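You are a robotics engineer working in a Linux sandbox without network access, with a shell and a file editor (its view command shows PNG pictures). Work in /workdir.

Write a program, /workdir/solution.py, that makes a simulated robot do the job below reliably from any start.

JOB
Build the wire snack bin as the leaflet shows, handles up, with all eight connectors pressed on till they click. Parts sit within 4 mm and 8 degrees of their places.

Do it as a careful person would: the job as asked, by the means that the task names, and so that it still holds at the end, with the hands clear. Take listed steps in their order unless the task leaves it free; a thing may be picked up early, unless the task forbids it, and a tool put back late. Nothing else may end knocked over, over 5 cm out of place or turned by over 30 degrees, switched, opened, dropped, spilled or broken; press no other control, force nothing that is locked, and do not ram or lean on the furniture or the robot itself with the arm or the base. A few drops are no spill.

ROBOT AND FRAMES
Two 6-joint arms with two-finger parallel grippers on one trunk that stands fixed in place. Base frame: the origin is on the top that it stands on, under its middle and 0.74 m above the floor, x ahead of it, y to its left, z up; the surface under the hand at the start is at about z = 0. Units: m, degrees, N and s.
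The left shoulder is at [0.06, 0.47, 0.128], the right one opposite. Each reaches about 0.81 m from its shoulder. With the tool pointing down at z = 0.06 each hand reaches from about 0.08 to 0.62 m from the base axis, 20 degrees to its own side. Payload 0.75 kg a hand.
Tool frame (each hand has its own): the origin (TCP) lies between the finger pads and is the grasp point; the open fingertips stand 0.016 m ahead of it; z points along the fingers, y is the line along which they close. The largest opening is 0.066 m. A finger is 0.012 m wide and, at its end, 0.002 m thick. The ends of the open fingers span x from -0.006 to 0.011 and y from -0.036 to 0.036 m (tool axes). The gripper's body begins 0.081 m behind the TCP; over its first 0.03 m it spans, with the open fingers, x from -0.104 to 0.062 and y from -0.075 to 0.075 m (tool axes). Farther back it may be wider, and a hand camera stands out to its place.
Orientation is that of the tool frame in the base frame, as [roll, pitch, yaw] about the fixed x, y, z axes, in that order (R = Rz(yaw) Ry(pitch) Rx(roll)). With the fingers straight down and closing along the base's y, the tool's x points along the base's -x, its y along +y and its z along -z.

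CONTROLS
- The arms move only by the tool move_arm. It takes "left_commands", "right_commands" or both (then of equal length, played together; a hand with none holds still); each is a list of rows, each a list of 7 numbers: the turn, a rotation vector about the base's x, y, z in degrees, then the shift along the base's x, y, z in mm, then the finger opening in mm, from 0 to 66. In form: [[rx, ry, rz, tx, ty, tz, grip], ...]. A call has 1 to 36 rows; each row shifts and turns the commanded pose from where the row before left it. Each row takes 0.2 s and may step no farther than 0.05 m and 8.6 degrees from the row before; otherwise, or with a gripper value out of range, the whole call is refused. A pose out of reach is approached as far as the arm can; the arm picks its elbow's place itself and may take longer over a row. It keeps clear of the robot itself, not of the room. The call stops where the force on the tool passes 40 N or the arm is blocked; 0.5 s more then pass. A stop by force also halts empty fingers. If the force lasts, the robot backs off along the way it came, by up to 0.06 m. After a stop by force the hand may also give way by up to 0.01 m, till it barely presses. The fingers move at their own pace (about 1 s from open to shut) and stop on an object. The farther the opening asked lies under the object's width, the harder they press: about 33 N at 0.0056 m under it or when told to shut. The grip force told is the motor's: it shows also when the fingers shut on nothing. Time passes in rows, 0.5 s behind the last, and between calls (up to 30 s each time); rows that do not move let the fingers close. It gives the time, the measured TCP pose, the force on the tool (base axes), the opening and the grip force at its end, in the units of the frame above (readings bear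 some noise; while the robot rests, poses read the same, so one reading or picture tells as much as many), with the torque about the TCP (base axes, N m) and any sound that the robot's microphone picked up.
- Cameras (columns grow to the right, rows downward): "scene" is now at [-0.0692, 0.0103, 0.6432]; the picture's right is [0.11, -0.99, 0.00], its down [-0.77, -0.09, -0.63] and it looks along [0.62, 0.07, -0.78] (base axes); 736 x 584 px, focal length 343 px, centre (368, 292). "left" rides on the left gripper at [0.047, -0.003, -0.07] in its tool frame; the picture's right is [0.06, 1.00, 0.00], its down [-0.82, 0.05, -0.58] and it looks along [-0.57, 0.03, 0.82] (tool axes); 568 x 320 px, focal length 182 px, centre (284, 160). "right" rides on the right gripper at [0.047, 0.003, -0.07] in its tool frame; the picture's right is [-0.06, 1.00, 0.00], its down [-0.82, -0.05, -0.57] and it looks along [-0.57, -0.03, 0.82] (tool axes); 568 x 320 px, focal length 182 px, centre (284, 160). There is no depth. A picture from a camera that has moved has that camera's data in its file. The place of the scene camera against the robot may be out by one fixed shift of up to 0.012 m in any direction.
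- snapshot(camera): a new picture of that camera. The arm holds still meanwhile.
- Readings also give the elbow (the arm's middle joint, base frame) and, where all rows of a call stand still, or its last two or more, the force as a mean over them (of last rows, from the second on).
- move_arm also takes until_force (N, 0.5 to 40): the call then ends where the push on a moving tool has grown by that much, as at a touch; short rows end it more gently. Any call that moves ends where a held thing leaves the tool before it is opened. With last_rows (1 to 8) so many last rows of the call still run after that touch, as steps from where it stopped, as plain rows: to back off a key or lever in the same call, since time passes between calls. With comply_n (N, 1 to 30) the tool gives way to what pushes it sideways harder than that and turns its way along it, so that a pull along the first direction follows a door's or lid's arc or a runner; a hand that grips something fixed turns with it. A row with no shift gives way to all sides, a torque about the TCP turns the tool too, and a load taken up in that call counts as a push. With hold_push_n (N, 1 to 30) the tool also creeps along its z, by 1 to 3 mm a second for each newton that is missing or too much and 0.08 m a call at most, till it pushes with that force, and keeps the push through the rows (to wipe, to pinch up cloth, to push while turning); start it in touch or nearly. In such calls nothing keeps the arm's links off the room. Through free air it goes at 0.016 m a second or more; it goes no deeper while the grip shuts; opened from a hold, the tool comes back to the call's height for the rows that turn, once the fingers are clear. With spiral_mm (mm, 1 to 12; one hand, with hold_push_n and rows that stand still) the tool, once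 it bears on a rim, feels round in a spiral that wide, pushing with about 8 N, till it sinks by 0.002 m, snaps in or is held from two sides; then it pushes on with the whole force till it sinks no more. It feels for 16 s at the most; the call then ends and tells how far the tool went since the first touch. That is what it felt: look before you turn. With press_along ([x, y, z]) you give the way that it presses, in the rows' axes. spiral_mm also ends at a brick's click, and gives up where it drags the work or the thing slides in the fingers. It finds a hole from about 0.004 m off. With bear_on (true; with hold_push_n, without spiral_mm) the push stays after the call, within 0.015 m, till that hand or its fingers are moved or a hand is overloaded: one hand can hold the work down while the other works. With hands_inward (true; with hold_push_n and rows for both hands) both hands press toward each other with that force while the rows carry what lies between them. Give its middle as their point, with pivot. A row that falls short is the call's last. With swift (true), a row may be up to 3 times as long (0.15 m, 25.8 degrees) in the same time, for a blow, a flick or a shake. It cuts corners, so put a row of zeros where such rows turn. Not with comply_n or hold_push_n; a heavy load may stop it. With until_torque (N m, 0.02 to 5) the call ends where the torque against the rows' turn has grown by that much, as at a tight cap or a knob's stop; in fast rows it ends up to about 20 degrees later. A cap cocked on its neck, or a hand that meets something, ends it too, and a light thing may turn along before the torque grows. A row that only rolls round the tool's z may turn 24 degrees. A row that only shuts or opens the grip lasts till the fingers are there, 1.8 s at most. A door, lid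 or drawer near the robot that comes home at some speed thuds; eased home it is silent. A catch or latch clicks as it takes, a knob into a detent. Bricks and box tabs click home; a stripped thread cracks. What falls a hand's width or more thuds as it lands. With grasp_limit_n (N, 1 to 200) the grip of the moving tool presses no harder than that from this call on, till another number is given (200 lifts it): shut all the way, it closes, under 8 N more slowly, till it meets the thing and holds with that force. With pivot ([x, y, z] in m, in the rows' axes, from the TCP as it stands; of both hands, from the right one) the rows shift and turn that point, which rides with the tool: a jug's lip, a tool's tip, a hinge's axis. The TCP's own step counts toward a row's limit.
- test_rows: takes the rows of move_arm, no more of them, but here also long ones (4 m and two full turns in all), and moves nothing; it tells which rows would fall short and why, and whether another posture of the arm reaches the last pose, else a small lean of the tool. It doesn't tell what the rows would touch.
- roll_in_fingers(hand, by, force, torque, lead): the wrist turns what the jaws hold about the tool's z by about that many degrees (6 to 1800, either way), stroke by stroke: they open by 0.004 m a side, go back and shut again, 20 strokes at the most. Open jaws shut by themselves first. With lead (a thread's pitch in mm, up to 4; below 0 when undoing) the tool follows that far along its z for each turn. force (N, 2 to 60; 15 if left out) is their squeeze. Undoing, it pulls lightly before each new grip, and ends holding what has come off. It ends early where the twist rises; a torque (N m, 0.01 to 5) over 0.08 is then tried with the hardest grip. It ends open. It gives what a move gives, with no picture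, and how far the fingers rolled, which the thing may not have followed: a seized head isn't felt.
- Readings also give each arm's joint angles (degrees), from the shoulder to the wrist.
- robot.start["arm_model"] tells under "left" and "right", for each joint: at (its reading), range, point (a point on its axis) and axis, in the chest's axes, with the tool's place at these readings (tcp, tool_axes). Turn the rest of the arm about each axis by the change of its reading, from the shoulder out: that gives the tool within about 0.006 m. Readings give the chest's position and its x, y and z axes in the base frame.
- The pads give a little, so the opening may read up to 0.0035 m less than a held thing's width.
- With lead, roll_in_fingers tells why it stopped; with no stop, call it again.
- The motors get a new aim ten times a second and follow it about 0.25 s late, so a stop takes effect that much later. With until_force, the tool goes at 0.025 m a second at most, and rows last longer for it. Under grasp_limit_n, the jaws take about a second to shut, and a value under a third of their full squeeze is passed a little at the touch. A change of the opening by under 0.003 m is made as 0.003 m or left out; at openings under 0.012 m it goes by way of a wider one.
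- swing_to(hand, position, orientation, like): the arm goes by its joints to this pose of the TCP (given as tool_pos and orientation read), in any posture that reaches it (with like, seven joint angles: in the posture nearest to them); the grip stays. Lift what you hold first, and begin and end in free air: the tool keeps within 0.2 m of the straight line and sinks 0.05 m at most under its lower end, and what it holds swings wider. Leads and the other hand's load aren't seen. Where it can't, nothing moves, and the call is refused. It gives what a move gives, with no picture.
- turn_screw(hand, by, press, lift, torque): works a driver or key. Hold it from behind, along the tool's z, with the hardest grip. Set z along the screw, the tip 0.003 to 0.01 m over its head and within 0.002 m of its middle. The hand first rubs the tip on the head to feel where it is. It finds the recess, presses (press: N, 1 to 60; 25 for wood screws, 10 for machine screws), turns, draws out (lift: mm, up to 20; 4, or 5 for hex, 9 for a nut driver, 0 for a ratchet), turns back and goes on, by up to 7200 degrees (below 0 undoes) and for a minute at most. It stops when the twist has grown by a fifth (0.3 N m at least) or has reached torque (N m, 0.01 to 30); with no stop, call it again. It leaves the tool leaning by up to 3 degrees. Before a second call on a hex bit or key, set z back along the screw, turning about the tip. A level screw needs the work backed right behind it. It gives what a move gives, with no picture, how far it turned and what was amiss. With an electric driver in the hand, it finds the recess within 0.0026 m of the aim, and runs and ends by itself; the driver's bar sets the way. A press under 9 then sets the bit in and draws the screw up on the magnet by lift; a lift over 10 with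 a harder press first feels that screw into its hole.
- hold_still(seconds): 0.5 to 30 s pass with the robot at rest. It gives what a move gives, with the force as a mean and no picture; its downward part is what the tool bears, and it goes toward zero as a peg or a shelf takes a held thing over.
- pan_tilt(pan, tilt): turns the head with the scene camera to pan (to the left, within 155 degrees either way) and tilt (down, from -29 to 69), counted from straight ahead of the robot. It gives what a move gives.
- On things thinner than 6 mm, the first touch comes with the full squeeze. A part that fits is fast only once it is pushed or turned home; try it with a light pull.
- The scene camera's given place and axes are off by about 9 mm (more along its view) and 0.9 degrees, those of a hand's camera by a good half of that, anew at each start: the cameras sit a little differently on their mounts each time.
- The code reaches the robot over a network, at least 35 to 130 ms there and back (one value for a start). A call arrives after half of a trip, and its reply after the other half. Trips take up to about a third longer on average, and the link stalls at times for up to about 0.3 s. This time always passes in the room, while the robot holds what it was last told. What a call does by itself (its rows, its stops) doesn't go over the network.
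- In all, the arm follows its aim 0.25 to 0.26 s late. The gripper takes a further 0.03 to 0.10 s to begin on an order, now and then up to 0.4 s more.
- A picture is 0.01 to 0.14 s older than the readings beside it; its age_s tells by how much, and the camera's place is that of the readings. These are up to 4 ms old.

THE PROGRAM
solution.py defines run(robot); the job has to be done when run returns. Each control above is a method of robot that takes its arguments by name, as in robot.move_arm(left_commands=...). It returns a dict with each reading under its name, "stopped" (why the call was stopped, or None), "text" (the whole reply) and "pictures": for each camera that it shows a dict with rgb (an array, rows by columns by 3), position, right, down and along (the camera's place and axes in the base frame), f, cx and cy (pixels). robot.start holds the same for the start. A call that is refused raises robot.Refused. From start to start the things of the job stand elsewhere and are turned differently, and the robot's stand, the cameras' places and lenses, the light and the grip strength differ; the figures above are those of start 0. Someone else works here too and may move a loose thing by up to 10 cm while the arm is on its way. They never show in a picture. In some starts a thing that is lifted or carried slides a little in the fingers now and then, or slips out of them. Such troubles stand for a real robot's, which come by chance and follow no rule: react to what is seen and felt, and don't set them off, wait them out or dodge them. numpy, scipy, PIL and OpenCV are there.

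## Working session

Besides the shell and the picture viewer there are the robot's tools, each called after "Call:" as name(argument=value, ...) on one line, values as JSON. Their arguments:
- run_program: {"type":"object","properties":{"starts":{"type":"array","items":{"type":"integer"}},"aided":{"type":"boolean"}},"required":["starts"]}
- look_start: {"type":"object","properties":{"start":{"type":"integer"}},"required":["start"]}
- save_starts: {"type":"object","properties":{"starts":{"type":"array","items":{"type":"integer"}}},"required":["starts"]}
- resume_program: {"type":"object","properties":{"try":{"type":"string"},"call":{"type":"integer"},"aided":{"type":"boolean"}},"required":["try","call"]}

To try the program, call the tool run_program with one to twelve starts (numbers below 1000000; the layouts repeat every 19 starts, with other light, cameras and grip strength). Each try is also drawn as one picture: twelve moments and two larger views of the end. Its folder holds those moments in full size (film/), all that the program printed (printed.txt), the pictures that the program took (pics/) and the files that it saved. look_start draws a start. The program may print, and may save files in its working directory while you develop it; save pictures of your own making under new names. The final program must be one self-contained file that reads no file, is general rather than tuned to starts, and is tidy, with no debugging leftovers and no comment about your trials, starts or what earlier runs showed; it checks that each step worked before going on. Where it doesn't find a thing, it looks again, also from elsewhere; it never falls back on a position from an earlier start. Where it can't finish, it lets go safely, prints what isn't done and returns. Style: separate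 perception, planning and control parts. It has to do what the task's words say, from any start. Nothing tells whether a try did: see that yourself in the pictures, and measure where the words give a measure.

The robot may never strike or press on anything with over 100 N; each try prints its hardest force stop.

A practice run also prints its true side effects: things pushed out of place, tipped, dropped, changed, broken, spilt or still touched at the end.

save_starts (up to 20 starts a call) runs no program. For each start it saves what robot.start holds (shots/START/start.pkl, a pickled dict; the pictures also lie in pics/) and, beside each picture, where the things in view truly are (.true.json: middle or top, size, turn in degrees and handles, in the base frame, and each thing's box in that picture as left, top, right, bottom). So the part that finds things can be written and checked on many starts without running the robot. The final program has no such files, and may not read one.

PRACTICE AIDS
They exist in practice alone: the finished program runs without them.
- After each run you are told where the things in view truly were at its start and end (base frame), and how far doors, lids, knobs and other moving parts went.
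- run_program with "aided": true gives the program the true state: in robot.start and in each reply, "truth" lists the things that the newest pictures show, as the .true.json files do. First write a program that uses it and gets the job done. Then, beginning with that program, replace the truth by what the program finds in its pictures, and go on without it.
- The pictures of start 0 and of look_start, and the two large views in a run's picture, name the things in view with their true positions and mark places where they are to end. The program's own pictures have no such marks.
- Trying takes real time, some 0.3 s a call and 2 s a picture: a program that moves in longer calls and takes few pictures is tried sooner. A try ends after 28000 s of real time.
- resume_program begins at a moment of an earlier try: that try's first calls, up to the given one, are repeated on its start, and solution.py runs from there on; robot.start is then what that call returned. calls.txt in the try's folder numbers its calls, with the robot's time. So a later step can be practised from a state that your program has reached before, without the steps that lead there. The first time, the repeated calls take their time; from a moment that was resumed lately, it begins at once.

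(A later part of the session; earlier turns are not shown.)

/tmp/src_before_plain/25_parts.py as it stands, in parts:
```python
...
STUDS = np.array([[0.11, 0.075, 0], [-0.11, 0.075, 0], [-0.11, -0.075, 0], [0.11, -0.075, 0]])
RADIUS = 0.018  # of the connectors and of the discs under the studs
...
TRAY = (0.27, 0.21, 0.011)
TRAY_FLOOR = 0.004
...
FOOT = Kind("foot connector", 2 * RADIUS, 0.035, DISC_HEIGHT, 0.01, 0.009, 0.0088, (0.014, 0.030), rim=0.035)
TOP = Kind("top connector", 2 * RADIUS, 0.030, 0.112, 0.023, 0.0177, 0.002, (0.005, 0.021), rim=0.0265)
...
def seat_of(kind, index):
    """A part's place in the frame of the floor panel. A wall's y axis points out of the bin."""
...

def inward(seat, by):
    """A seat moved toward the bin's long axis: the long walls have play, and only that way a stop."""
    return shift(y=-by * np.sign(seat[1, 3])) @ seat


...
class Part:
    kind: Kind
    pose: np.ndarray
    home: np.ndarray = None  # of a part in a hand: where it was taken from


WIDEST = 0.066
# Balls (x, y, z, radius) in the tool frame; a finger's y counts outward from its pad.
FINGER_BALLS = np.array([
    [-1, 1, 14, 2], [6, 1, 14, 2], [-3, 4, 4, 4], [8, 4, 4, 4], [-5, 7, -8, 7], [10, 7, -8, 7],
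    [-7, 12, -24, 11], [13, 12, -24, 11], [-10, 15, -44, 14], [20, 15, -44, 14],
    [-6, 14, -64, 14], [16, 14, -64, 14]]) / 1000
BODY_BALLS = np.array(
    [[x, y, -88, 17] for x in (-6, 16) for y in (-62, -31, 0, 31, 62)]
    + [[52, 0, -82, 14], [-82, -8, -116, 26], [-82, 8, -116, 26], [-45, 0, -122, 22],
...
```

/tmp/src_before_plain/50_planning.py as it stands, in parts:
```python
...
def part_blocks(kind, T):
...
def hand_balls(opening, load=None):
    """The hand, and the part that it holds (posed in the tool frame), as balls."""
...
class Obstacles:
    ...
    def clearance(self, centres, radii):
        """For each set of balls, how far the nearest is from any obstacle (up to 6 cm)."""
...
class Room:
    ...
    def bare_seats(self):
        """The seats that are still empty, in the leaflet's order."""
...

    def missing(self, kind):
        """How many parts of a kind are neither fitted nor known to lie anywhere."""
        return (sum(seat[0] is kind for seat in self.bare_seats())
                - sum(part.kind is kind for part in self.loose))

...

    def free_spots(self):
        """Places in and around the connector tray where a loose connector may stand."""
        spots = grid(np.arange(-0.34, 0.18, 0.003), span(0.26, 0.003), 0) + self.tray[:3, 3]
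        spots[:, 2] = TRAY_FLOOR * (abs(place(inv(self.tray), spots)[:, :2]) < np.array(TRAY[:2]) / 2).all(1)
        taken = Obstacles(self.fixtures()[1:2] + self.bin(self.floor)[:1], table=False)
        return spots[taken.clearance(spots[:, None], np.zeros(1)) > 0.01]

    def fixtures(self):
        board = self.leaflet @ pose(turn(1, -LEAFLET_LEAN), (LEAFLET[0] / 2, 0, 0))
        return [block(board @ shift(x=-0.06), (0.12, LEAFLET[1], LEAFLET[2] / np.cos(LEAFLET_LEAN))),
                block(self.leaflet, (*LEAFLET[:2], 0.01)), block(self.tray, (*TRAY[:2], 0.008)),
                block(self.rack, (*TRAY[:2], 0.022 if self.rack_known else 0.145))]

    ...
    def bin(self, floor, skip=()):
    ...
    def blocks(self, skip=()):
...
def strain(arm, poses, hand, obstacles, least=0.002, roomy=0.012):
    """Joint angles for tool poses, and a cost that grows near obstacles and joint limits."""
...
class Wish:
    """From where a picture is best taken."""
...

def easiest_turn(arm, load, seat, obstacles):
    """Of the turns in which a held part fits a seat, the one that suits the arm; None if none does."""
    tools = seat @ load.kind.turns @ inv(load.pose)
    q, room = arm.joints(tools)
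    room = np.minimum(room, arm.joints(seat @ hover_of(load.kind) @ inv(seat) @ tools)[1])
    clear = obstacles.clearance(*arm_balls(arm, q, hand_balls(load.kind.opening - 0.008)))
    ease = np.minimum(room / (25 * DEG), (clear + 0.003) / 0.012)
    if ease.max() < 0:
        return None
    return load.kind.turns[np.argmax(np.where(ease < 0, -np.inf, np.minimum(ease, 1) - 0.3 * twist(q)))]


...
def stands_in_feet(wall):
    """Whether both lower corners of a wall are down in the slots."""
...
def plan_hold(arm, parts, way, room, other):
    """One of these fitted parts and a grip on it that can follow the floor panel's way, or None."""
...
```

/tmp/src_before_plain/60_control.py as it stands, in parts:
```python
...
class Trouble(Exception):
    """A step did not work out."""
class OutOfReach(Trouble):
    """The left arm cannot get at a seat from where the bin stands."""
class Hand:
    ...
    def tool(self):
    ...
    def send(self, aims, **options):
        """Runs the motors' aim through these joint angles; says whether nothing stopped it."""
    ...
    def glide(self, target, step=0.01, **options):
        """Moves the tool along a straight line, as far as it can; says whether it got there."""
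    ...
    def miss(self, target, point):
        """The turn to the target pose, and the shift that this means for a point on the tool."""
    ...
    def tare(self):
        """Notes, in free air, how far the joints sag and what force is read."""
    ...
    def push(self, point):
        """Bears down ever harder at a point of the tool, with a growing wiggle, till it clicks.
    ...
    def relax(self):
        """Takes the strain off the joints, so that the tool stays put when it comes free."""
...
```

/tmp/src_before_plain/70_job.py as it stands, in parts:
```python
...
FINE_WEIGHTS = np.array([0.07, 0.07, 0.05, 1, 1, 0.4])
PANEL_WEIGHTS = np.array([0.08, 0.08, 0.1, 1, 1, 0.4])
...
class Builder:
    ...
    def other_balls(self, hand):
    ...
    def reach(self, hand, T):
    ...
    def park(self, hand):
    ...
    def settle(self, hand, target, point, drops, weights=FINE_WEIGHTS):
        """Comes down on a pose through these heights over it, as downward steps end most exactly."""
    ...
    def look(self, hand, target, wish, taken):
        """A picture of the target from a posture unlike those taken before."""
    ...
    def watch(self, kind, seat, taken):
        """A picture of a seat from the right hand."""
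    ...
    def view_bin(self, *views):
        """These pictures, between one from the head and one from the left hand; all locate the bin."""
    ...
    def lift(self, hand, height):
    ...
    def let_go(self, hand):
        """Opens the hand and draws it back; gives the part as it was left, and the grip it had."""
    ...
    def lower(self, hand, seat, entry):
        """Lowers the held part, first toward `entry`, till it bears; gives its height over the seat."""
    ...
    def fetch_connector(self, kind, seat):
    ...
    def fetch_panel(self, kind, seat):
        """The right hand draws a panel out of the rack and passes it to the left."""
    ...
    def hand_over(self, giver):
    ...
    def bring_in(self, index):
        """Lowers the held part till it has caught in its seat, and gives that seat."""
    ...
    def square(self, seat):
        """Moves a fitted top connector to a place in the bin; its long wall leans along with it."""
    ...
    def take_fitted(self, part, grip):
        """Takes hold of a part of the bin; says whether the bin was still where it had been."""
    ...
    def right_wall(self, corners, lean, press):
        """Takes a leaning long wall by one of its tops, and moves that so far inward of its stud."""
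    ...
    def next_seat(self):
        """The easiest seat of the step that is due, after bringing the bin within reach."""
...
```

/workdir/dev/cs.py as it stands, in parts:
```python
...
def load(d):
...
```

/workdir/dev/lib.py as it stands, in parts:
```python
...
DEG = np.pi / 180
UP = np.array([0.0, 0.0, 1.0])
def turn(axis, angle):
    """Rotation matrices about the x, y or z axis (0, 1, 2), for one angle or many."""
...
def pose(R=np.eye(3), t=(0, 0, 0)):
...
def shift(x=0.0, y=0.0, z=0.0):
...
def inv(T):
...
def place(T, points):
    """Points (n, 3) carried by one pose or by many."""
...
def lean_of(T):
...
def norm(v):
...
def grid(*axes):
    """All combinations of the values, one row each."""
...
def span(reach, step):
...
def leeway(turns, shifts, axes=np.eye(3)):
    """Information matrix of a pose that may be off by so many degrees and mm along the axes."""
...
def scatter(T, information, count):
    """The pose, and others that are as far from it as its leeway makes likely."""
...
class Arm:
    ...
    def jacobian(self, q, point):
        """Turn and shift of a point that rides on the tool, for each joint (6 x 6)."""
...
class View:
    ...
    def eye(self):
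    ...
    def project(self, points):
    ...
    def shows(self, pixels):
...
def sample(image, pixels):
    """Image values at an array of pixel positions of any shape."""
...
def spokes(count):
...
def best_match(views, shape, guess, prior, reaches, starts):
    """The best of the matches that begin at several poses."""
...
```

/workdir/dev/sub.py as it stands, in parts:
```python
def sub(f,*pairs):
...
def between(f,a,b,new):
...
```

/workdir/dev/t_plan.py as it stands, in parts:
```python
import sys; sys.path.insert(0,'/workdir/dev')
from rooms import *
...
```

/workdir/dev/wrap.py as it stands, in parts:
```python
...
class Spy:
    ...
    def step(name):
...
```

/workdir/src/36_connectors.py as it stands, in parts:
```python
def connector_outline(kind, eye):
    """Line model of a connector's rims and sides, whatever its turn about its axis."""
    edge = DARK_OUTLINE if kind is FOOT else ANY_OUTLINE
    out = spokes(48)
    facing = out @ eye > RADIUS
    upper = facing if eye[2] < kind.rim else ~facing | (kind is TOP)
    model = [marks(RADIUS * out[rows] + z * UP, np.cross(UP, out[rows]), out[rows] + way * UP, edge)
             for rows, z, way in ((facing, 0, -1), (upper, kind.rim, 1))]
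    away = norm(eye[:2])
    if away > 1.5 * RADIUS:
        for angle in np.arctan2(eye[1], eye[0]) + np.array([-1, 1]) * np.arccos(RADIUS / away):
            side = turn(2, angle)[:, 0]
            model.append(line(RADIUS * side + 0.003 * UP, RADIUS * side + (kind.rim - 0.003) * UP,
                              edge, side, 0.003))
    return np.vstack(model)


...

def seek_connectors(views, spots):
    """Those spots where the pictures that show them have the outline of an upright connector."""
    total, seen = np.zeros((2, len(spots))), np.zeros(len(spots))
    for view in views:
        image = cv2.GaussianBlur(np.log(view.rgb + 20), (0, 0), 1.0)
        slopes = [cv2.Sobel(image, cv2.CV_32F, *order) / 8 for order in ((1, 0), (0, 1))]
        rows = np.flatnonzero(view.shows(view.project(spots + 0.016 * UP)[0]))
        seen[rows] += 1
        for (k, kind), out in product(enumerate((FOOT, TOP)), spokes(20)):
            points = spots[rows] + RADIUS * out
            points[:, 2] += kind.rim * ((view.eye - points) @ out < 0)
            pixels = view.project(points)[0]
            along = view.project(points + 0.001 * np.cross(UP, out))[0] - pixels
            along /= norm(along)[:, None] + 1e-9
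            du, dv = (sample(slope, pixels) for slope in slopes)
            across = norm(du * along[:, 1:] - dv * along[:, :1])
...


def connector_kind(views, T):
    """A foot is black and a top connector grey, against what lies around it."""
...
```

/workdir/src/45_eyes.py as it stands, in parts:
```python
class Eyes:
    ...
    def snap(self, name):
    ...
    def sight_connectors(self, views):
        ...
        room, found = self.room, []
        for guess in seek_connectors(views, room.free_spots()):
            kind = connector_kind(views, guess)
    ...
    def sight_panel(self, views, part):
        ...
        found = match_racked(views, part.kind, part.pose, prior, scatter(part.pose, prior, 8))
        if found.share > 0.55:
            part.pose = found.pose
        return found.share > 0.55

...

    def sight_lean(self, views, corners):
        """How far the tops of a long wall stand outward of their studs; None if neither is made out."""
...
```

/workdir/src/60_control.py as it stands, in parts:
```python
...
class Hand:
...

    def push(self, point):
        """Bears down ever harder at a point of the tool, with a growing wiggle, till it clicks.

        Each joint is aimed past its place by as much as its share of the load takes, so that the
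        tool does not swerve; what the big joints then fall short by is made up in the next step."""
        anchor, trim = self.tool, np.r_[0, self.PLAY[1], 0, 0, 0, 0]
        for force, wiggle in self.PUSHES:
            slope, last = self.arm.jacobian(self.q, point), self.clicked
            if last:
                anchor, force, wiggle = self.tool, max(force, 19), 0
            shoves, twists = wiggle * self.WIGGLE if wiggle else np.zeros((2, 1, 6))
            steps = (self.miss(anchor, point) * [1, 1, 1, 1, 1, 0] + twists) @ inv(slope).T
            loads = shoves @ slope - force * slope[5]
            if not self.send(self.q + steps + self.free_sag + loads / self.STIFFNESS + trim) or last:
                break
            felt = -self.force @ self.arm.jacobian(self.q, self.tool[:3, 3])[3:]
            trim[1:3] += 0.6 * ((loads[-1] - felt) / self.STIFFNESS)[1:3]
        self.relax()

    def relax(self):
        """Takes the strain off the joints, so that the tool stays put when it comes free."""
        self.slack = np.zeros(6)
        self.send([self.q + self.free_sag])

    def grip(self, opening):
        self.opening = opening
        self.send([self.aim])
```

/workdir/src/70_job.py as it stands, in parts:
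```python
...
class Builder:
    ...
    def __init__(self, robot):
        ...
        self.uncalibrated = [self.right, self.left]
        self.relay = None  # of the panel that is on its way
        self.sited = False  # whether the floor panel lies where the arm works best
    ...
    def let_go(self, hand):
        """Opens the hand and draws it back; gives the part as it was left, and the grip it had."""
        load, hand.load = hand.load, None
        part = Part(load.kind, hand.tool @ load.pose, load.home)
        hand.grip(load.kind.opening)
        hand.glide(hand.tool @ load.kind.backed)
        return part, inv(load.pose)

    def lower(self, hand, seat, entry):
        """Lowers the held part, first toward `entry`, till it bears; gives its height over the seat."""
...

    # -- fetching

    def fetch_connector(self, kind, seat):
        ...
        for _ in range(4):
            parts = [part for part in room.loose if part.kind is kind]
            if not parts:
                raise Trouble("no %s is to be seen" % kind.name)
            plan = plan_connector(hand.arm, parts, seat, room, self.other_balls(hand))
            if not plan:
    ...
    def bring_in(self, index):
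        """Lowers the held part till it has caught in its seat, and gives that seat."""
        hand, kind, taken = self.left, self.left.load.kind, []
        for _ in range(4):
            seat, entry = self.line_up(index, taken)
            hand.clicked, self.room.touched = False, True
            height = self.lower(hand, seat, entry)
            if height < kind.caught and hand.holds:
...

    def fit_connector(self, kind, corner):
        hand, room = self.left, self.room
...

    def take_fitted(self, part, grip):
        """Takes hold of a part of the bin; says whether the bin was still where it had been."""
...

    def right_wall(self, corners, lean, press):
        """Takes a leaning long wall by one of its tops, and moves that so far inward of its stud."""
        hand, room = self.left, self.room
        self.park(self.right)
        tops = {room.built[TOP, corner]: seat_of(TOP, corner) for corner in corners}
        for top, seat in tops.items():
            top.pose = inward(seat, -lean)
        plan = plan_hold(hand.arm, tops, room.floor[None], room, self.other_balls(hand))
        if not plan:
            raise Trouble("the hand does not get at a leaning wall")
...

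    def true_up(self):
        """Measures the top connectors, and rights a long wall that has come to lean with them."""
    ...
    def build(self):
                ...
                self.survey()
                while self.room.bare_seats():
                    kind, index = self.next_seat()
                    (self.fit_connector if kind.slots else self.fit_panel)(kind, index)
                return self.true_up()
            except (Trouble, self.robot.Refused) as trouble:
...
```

View /tmp/o.png

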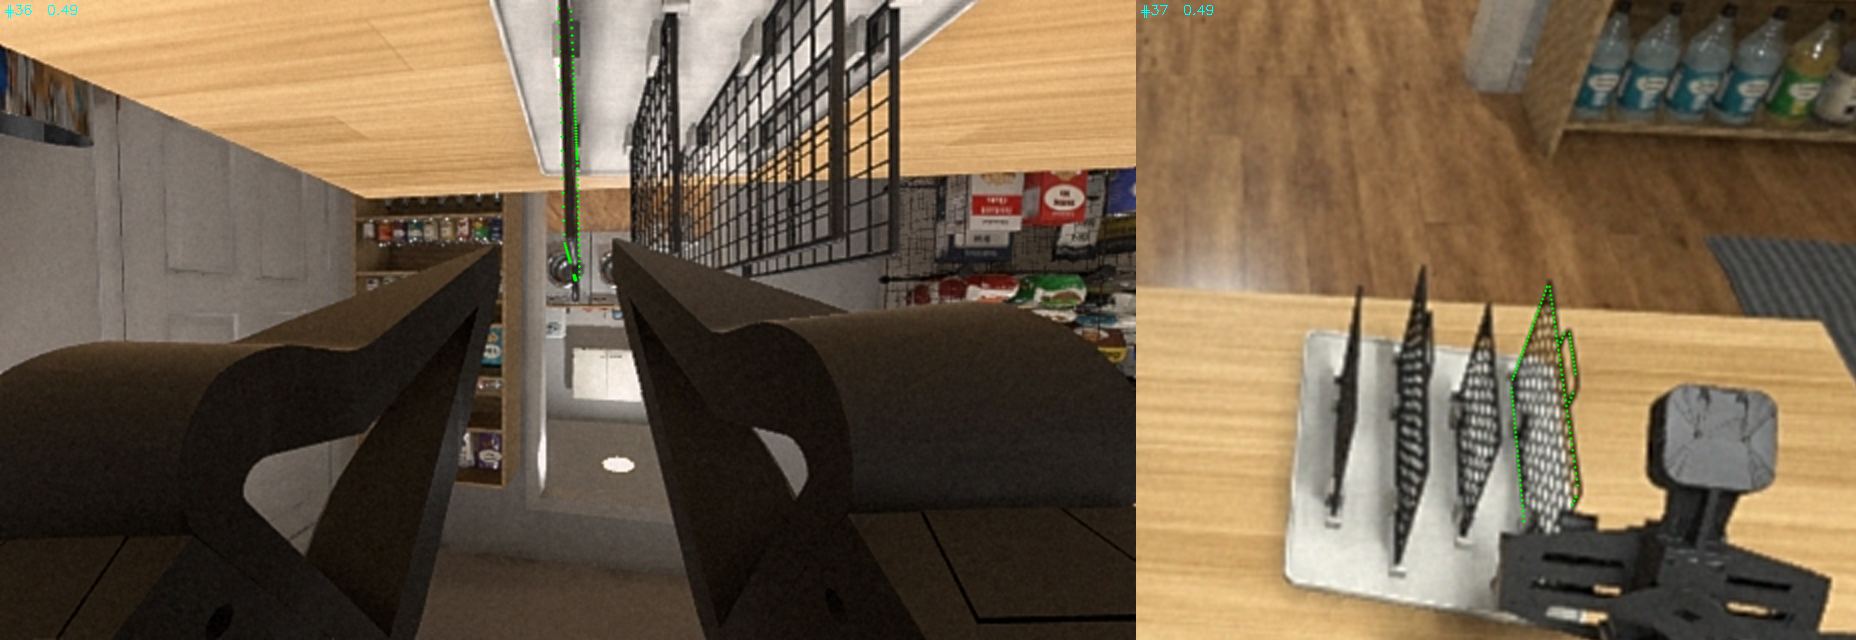

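```bash
cd /workdir; cat > /tmp/e7.py <<'E'
import sys; sys.path.insert(0,'/workdir/dev')
from sub import sub, between
# ---- control
between('src/60_control.py','    def push(self, point):','    def relax(self):','''    def push(self, point):
        """Bears down ever harder on the load, with a growing wiggle, till it clicks in at this point.

        Each joint is aimed past its place by as much as its share of the load takes, so that the
        tool does not swerve; what the big joints then fall short by is made up in the next step.
        It ends early where the fingers slide down the load, and says whether the load came free."""
        anchor, trim, free = self.tool, np.r_[0, self.PLAY[1], 0, 0, 0, 0], False
        for force, wiggle in self.PUSHES:
            slope, last = self.arm.jacobian(self.q, point), self.clicked
            if last:
                anchor, force, wiggle = self.tool, max(force, 19), 0
            shoves, twists = wiggle * self.WIGGLE if wiggle else np.zeros((2, 1, 6))
            steps = (self.miss(anchor, point) * [1, 1, 1, 1, 1, 0] + twists) @ inv(slope).T
            loads = shoves @ slope - force * slope[5]
            if not self.send(self.q + steps + self.free_sag + loads / self.STIFFNESS + trim) or last:
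                break
            height = (self.tool @ self.load.pose)[2, 3] - point[2]
            free = height > 0.003 and (anchor - self.tool)[2, 3] > 0.004 and self.borne < 4
            if not self.clicked and (free or height < -0.006):
                break
            felt = -self.force @ self.arm.jacobian(self.q, self.tool[:3, 3])[3:]
            trim[1:3] += 0.6 * ((loads[-1] - felt) / self.STIFFNESS)[1:3]
        self.relax()
        return free and not self.clicked

''')
# ---- parts
sub('src/25_parts.py',('''def inward(seat, by):''','''def resting(kind, spots, headings, tip):
    """Poses of a connector that rests at the spots, tipped by 0, 90 or 180 degrees toward the headings."""
    middles = spots + (RADIUS if tip == 90 else kind.height / 2) * UP
    return pose(turn(2, headings) @ turn(1, tip * DEG), middles) @ shift(z=-kind.height / 2)


def inward(seat, by):'''),
('''    home: np.ndarray = None  # of a part in a hand: where it was taken from
''','''    home: np.ndarray = None  # of a part in a hand: where it was taken from

    @property
    def middle(self):
        return (self.pose @ shift(z=self.kind.height / 2))[:3, 3]

    @property
    def tip(self):
        """Of a connector: 0 if it stands upright, 90 on its side, 180 on its head."""
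        return 90 * round(lean_of(self.pose) / (90 * DEG))
'''))
# ---- connector vision
sub('src/36_connectors.py',('''    upper = facing if''','''    lower = facing if eye[2] > 0 else ~facing
    upper = facing if'''),('((facing, 0, -1), (upper','((lower, 0, -1), (upper'))
between('src/36_connectors.py','def seek_connectors(views, spots):','def connector_kind','''def seek_connectors(views, spots, shapes):
    """Poses at those spots where the pictures have the outline of one of these connectors."""
    total, seen = np.zeros((len(shapes), len(spots))), np.zeros(len(spots))
    for view in views:
        image = cv2.GaussianBlur(np.log(view.rgb + 20), (0, 0), 1.0)
        slopes = [cv2.Sobel(image, cv2.CV_32F, *order) / 8 for order in ((1, 0), (0, 1))]
        rows = np.flatnonzero(view.shows(view.project(spots + 0.016 * UP)[0]))
        seen[rows] += 1
        for (k, shape), spoke in product(enumerate(shapes), spokes(20)):
            axis, out = shape.pose[:3, 2], shape.pose[:3, :3] @ spoke
            points = spots[rows] + shape.pose[:3, 3] + RADIUS * out
            sights = view.eye - points
            points += np.outer((sights @ out) * (sights @ axis) < 0, shape.kind.rim * axis)
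            pixels = view.project(points)[0]
            along = view.project(points + 0.001 * np.cross(axis, out))[0] - pixels
            along /= norm(along)[:, None] + 1e-9
            du, dv = (sample(slope, pixels) for slope in slopes)
            across = norm(du * along[:, 1:] - dv * along[:, :1])
            lengthwise = norm(du * along[:, :1] + dv * along[:, 1:])
            total[k, rows] += np.tanh((across - lengthwise) / 0.04) * view.shows(pixels) / 20
    score, found = total.max(0) / (seen + 0.5), []
    while score.max() > 0.2 and len(found) < 20:
        best = score.argmax()
        found.append(shift(*spots[best]) @ shapes[total[:, best].argmax()].pose)
        score[norm(spots - spots[best]) < 1.6 * RADIUS] = 0
    return found


''')
sub('src/45_eyes.py',('seek_connectors(views, room.free_spots())','seek_connectors(views, room.tray_spots(), [Part(FOOT, np.eye(4)), Part(TOP, np.eye(4))])'),
('found.share > 0.55:\n            part.pose = found.pose\n        return found.share > 0.55','found.share > 0.48:\n            part.pose = found.pose\n        return found.share > 0.48'),
('''    def sight_lean(self''','''    def sight_seated(self, views, part):
        """Measures a connector that sits on its seat, perhaps too high, in the floor panel's frame."""
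        guess = self.room.floor @ part.pose @ shift(z=0.003)
        prior = leeway([2, 2, 2], [2, 2, 5], guess[:3, :3])
        found = best_match(views, partial(connector_outline, part.kind), guess, prior, (3, 2, 1.5),
                           scatter(guess, prior, 20))
        if found.share < 0.6 or found.count < 45:
            return False
        part.pose = inv(self.room.floor) @ found.pose
        return True

    def sight_lean(self'''))
# ---- planning
between('src/50_planning.py','    def free_spots(self):','    def fixtures(self):','''    def grounded(self, spots):
        """Spots on the table, raised to the tray's floor or the floor panel where they lie on those."""
        for T, half in (self.tray, np.array(TRAY[:2]) / 2), (self.floor, STUDS[0, :2]):
            spots[(abs(place(inv(T), spots)[:, :2]) < half).all(1), 2] = TRAY_FLOOR
        return spots

    def tray_spots(self):
        """Places in and around the connector tray where a loose connector may stand."""
        spots = grid(np.arange(-0.34, 0.18, 0.003), span(0.26, 0.003), 0) + self.tray[:3, 3]
        taken = Obstacles(self.fixtures()[1:2] + self.bin(self.floor)[:1], table=False)
        return self.grounded(spots[taken.clearance(spots[:, None], np.zeros(1)) > 0.01])

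    def stray_spots(self, centre):
        """Places around a point where a connector may have fallen."""
        spots = self.grounded(grid(span(0.14, 0.0035), span(0.14, 0.0035), 0) + [*centre[:2], 0])
        known = [b for part in self.loose for b in part_blocks(part.kind, part.pose)]
        taken = Obstacles(known + self.bin(self.floor)[5:], table=False)
        return spots[taken.clearance(spots[:, None] + RADIUS * UP, np.zeros(1)) > 0.012]

''')
sub('src/50_planning.py',('''def easiest_turn(''','''def plan_righting(arm, part, room, other):
    """A move that stands a fallen connector up, or else lays it where the next move can.

    Gives the connector's pose as the grip takes it to be, the grip, and its pose afterward; or None."""
    kind, headings = part.kind, np.arange(0, 360, 15) * DEG
    pitch, flip = grid(np.arange(0, 360, 10) * DEG, [0, np.pi]).T
    grips = pose(turn(1, pitch) @ turn(2, flip), kind.height / 2 * UP) @ shift(x=-0.002, z=-0.007)
    hand, obstacles = hand_balls(kind.opening), Obstacles(room.blocks([part]), other)

    def costs(poses):
        held = poses[:, None] @ grips
        return sum(share * strain(arm, T, hand, obstacles, roomy=0.006)[1] for share, T in (
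            (1.0, held), (0.3, held @ kind.backed), (0.3, shift(z=0.04) @ held)))

    spots = room.grounded(grid(np.arange(0.3, 0.56, 0.025), np.arange(0.1, 0.53, 0.025), 0))
    rim = abs((abs(place(inv(room.tray), spots)[:, :2]) - np.array(TRAY[:2]) / 2).max(1))
    free = Obstacles(obstacles.blocks[:2] + obstacles.blocks[3:], table=False).clearance(
        spots[:, None], np.zeros(1))
    ease = np.minimum(free, rim + 0.025) - 0.1 * abs(norm(spots - arm.shoulder) - 0.38)
    spots = spots[np.argsort(-ease)[:6:2], None]
    standing, lying = (np.vstack(resting(kind, spots, headings, tip)) for tip in (0, 90))
    axis = part.pose[:3, 2]
    now = resting(kind, np.zeros(3), np.arctan2(axis[1:2], axis[:1]) if part.tip == 90 else headings,
                  part.tip)
    now = shift(*part.middle - Part(kind, now[0]).middle) @ now
    take, stand, lay = costs(now), costs(standing), costs(lying)
    put = np.vstack([stand, lay + 3 + (lay + stand.min(0)).min(1, keepdims=True)])
    total = take.min(0) + put.min(0)
    if not np.isfinite(total).any():
        return None
    best = total.argmin()
    return now[take[:, best].argmin()], grips[best], np.vstack([standing, lying])[put[:, best].argmin()]


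def easiest_turn('''))
# ---- job
f='src/70_job.py'
between(f,'    def lower(self, hand','    # -- fetching','''    def lower(self, hand, seat, entry, lowest):
        """Brings the held part down from over its seat; gives the height at which it stops."""
        kind, grip = hand.load.kind, inv(hand.load.pose)
        if not hand.glide(shift(z=kind.engaged + 0.011) @ entry @ grip):
            raise OutOfReach("the %s hand cannot lower the %s" % (hand.side, kind.name))
        self.settle(hand, entry @ grip, entry[:3, 3], kind.engaged + np.array([0.008, 0.004]),
                    FINE_WEIGHTS if kind.slots else PANEL_WEIGHTS)
        hand.tare()
        return self.sink(hand, seat, entry, lowest)

    def sink(self, hand, seat, entry, lowest):
        """Lets the held part down in small steps, first toward `entry`, till it bears or is so low."""
        kind, grip, waits = hand.load.kind, inv(hand.load.pose), 4
        weights = FINE_WEIGHTS if kind.slots else PANEL_WEIGHTS
        for _ in range(24):
            height = (hand.tool @ hand.load.pose)[2, 3] - seat[2, 3]
            if hand.borne > (7 if height > 0.004 else 3.5) or height < lowest:
                break
            goal = entry if height > kind.engaged - 0.007 else seat
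            wait = (waits > 0 and height > kind.engaged - 0.002
                    and norm((weights * hand.miss(goal @ grip, goal[:3, 3]))[:5]) > 0.0015)
            waits -= wait
            self.settle(hand, goal @ grip, goal[:3, 3], [height - (0.0005 if wait else 0.004)], weights)
        return height

    def set_down(self, hand, spot):
        self.reach(hand, shift(z=0.04) @ spot @ inv(hand.load.pose))
        self.lower(hand, spot, spot, -0.005)
        hand.relax()
        return self.let_go(hand)

    def put_back(self, hand):
        """Returns the held part to where it was taken from."""
        if hand is self.left and not hand.load.kind.slots:
            self.hand_over(hand)
            hand = self.right
        home = hand.load.home
        spin = easiest_turn(hand.arm, hand.load, home, Obstacles(self.room.fixtures()[:1]))
        if spin is None:
            raise Trouble("the %s cannot be put back" % hand.load.kind.name)
        self.room.loose.append(self.set_down(hand, home @ spin))

    # -- fallen connectors

    def find_stray(self, kind, centres):
        """Seeks a connector, however it lies, around each of these points in turn."""
        wish = Wish((0.2, 0.25), (35, 65))
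        for centre in centres:
            taken = []
            views = [self.look(self.left, np.r_[centre[:2], 0], wish, taken) for _ in range(3)]
            part = self.eyes.sight_stray(views, kind, centre)
            if part:
                return part
        raise Trouble("no %s is to be seen" % kind.name)

    def retrieve(self, kind):
        """Finds a connector that is astray and, a quarter turn at a time, stands it up."""
        hand, room = self.left, self.room
        self.park(self.right)
        centres = [self.lost_at] if self.lost_at is not None else []
        centres += [room.floor[:3, 3], room.tray[:3, 3], *grid([0.36, 0.58], [0.28, 0.46, 0.05], 0)]
        for _ in range(5):
            part = self.find_stray(kind, centres)
            if not part.tip:
                return room.loose.append(part)
            plan = plan_righting(hand.arm, part, room, self.other_balls(hand))
            if not plan:
                raise Trouble("the hand does not get at a fallen %s" % kind.name)
            (part.pose, grip, spot), hand.opening = plan, kind.opening
            self.reach(hand, part.pose @ grip @ kind.backed)
            self.take(hand, part, grip)
            self.lift(hand, 0.04)
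            centres.insert(0, self.set_down(hand, spot).middle)
        raise Trouble("a %s does not stay upright" % kind.name)

''')
sub(f,('''        """Opens the hand and draws it back; gives the part as it was left, and the grip it had."""
        load, hand.load = hand.load, None
        part = Part(load.kind, hand.tool @ load.pose, load.home)
''','''        """Opens the hand and draws it back; gives the part as it was left."""
        part, slipped = Part(hand.load.kind, hand.tool @ hand.load.pose), not hand.holds
        hand.load, self.lost_at = None, part.middle if slipped else self.lost_at
'''),('''        hand.grip(load.kind.opening)
        hand.glide(hand.tool @ load.kind.backed)
        return part, inv(load.pose)''','''        hand.grip(part.kind.opening)
        hand.glide(hand.tool @ part.kind.backed)
        return part'''),
('''            parts = [part for part in room.loose if part.kind is kind]
            if not parts:
                raise Trouble("no %s is to be seen" % kind.name)
            plan = plan_connector''','''            if not room.at_hand(kind):
                self.retrieve(kind)
            parts = room.at_hand(kind)
            plan = plan_connector'''),
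('''        parts = [part for part in room.loose if part.kind is kind]
''','''        parts = room.at_hand(kind)
'''),
('self.lower(hand, seat, entry)','self.lower(hand, seat, entry, kind.tight)'),
('''        hand, kind, taken = self.left, self.left.load.kind, []
''','''        hand, kind, taken = self.left, self.left.load.kind, []
        self.begun = kind, index
'''),
('''        self.relay = None''','''        self.begun = None  # the seat that a part was last brought to
        self.lost_at = None  # where a part last slipped out of a hand
        self.relay = None'''),
('''                while self.room.bare_seats():
                    kind, index = self.next_seat()
                    (self.fit_connector if kind.slots else self.fit_panel)(kind, index)
''','''                if self.begun in self.room.bare_seats() and (part := self.find_in_seat(*self.begun)):
                    self.fit(*self.begun, part)
                while self.room.bare_seats():
                    self.fit(*self.next_seat())
'''))
sub('src/50_planning.py',('''    def missing(self, kind):''','''    def at_hand(self, kind):
        return [part for part in self.loose if part.kind is kind]

    def missing(self, kind):'''),('''        return (sum(seat[0] is kind for seat in self.bare_seats())
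                - sum(part.kind is kind for part in self.loose))''','''        return sum(seat[0] is kind for seat in self.bare_seats()) - len(self.at_hand(kind))'''))
between(f,'    def fit_connector(self','    def take_fitted','''    def find_in_seat(self, kind, index):
        """The part that sits in or on a seat, as measured; None if there is none."""
        part, taken = Part(kind, seat_of(kind, index)), [self.right.q]
        sight = self.eyes.sight_seated if kind.slots else self.eyes.sight_wall
        view = self.eyes.snap("right")
        for looks_left in 2, 1, 0:
            if sight(self.view_bin(view), part):
                return part
            if looks_left:
                view = self.watch(kind, self.room.floor @ part.pose, taken)
        return None

    def grip_again(self, parts):
        """Takes hold of the handiest of these parts of the bin, and gives that one."""
        hand, room = self.left, self.room
        self.park(self.right)
        plan = plan_hold(hand.arm, parts, room.floor[None], room, self.other_balls(hand))
        if not plan or not self.take_fitted(*plan):
            raise Trouble("the %s cannot be gripped again" % parts[0].kind.name)
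        return plan[0]

    def fit_connector(self, kind, corner, part):
        """Presses a connector on; says whether it clicked."""
        hand, room, seat = self.left, self.room, seat_of(kind, corner)
        if part:
            self.grip_again([part])
            hand.clicked, goal = False, room.floor @ seat
        else:
            self.fetch_connector(kind, room.floor @ seat)
            goal = self.bring_in(corner)
        hand.load.home = None
        for _ in range(3):
            if not hand.push(goal[:3, 3]):
                break
            self.sink(hand, goal, goal, kind.tight)
        if hand.clicked:
            room.built[kind, corner] = Part(kind, seat)
            if kind is TOP:
                self.square(inward(seat, 0.001))
        self.let_go(hand)
        return hand.clicked

    def fit_panel(self, kind, index, part):
        """Lets a panel down into the feet."""
        hand, room = self.left, self.room
        if part:
            self.grip_again([part])
            hand.load.home = self.relay.part.pose
            self.lift(hand, 0.04)
        else:
            self.fetch_panel(kind, room.floor @ seat_of(kind, index))
        self.bring_in(index)
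        hand.relax()
        self.let_go(hand)

    def fit(self, kind, index, part=None):
        """Works at a seat till it is filled, with a new part or with the one that sits on it."""
        for _ in range(4):
            if kind.slots:
                if self.fit_connector(kind, index, part):
                    return
            elif not (part and stands_in_feet(part)):
                self.fit_panel(kind, index, part)
            part = self.find_in_seat(kind, index)
            if not part:
                raise Trouble("the %s has not stayed on its seat" % kind.name)
            if not kind.slots and stands_in_feet(part):
                self.room.built[kind, index] = part
                return self.straighten(part, index)
        if not kind.slots or part.pose[2, 3] > kind.seat + 0.003:
            raise Trouble("the %s does not go home" % kind.name)
        self.room.built[kind, index] = part
        self.doubts.append("a %s did not click" % kind.name)

    def straighten(self, wall, index):
        """Pinches a wall that leans where it would be if it stood upright."""
        if abs(wall.pose[2, 1]) > 2 * DEG:
            wall.pose = seat_of(wall.kind, index)
            self.grip_again([wall])
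            self.let_go(self.left)

''')
between(f,'    def right_wall(self','    def true_up','''    def right_wall(self, corners, lean, press):
        """Takes a leaning long wall by one of its tops, and moves that so far inward of its stud."""
        seats = {self.room.built[TOP, corner]: seat_of(TOP, corner) for corner in corners}
        for top, seat in seats.items():
            top.pose = inward(seat, -lean)
        self.square(inward(seats[self.grip_again(list(seats))], press))
        self.let_go(self.left)

''')
E
cp -r src src_bak_017; python /tmp/e7.py; bash dev/build.sh lib; cat dev/expf.py; grep -n "tight\|free_spots" src/*.py | cut -c1-140
```

```text
LIMIT=1500
def run(robot):
    b=Builder(robot); b.survey()
    bare=Room.bare_seats
    f0=Builder.fetch_panel
    def stop(*a): raise SystemExit('feet done')
    b.fit_panel=stop
    Builder.__getstate__=lambda s:{k:v for k,v in s.__dict__.items() if k!='fit_panel'}
    b.build()
src/25_parts.py:24:    tight: float = -0.006  # and from where on it only goes in under a push
src/70_job.py:358:            height = self.lower(hand, seat, entry, kind.tight)
src/70_job.py:410:            self.sink(hand, goal, goal, kind.tight)
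```

```bash
cd /workdir; wc -l src/*; ls dev
```

```text
## 23:10 Dec 30
Rewrote 70_job.py (build/next_seat/bring_in/clear_hands/put_back, run()). Tight layouts: bin is turned by a wall (plan_drag/drag_grip). dev/expd.py = plain run with trace (checkpoint at each next_seat). Old src in src_bak_010.
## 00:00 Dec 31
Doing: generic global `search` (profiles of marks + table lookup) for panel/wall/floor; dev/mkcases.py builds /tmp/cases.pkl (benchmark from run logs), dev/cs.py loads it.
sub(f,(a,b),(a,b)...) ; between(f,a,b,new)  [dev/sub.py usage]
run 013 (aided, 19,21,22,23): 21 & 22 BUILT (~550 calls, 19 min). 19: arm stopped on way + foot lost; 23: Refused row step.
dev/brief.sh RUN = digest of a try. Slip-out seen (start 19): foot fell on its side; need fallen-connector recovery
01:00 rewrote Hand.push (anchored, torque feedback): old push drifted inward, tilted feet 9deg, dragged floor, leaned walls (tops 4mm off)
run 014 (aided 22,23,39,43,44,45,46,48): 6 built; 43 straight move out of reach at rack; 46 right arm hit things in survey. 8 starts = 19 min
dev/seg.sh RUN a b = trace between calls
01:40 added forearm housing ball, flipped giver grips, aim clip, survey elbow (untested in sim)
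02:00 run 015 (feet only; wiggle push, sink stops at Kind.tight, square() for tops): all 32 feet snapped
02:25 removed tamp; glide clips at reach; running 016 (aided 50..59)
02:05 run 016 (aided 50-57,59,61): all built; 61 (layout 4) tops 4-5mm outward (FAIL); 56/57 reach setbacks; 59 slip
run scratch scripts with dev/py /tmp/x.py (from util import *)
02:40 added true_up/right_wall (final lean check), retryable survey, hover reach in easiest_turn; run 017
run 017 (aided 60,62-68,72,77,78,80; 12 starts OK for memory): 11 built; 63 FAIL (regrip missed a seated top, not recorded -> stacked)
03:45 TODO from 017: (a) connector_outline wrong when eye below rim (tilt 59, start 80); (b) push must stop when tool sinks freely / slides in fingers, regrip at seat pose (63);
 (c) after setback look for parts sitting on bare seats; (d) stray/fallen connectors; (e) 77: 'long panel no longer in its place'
    13 src/00_head.py
   122 src/10_geometry.py
   147 src/20_arm.py
   105 src/25_parts.py
   224 src/30_vision.py
    48 src/32_fingers.py
    45 src/33_plan.py
    52 src/34_floor.py
   103 src/36_connectors.py
    64 src/37_panels.py
    71 src/40_calibration.py
   175 src/45_eyes.py
   498 src/50_planning.py
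   164 src/60_control.py
   570 src/70_job.py
  2401 total
base.py
bench.py
brief.sh
build.sh
calib1.py
calib2.py
calib3.py
cs.py
exp1.py
expa.py
expb.py
expc.py
expd.py
expf.py
ident.py
kin.py
lib.py
mkcases.py
py
rig.py
rooms.py
seg.sh
sub.py
t_calls.py
t_floor.py
t_held.py
t_held2.py
t_heldc.py
t_loose.py
t_plan.py
t_press.py
t_push.py
t_rack.py
t_sink.py
t_site.py
t_tops.py
t_truth.py
t_unsnapped.py
t_wall.py
t_why.py
tile.py
util.py
vis.py
wrap.py
```

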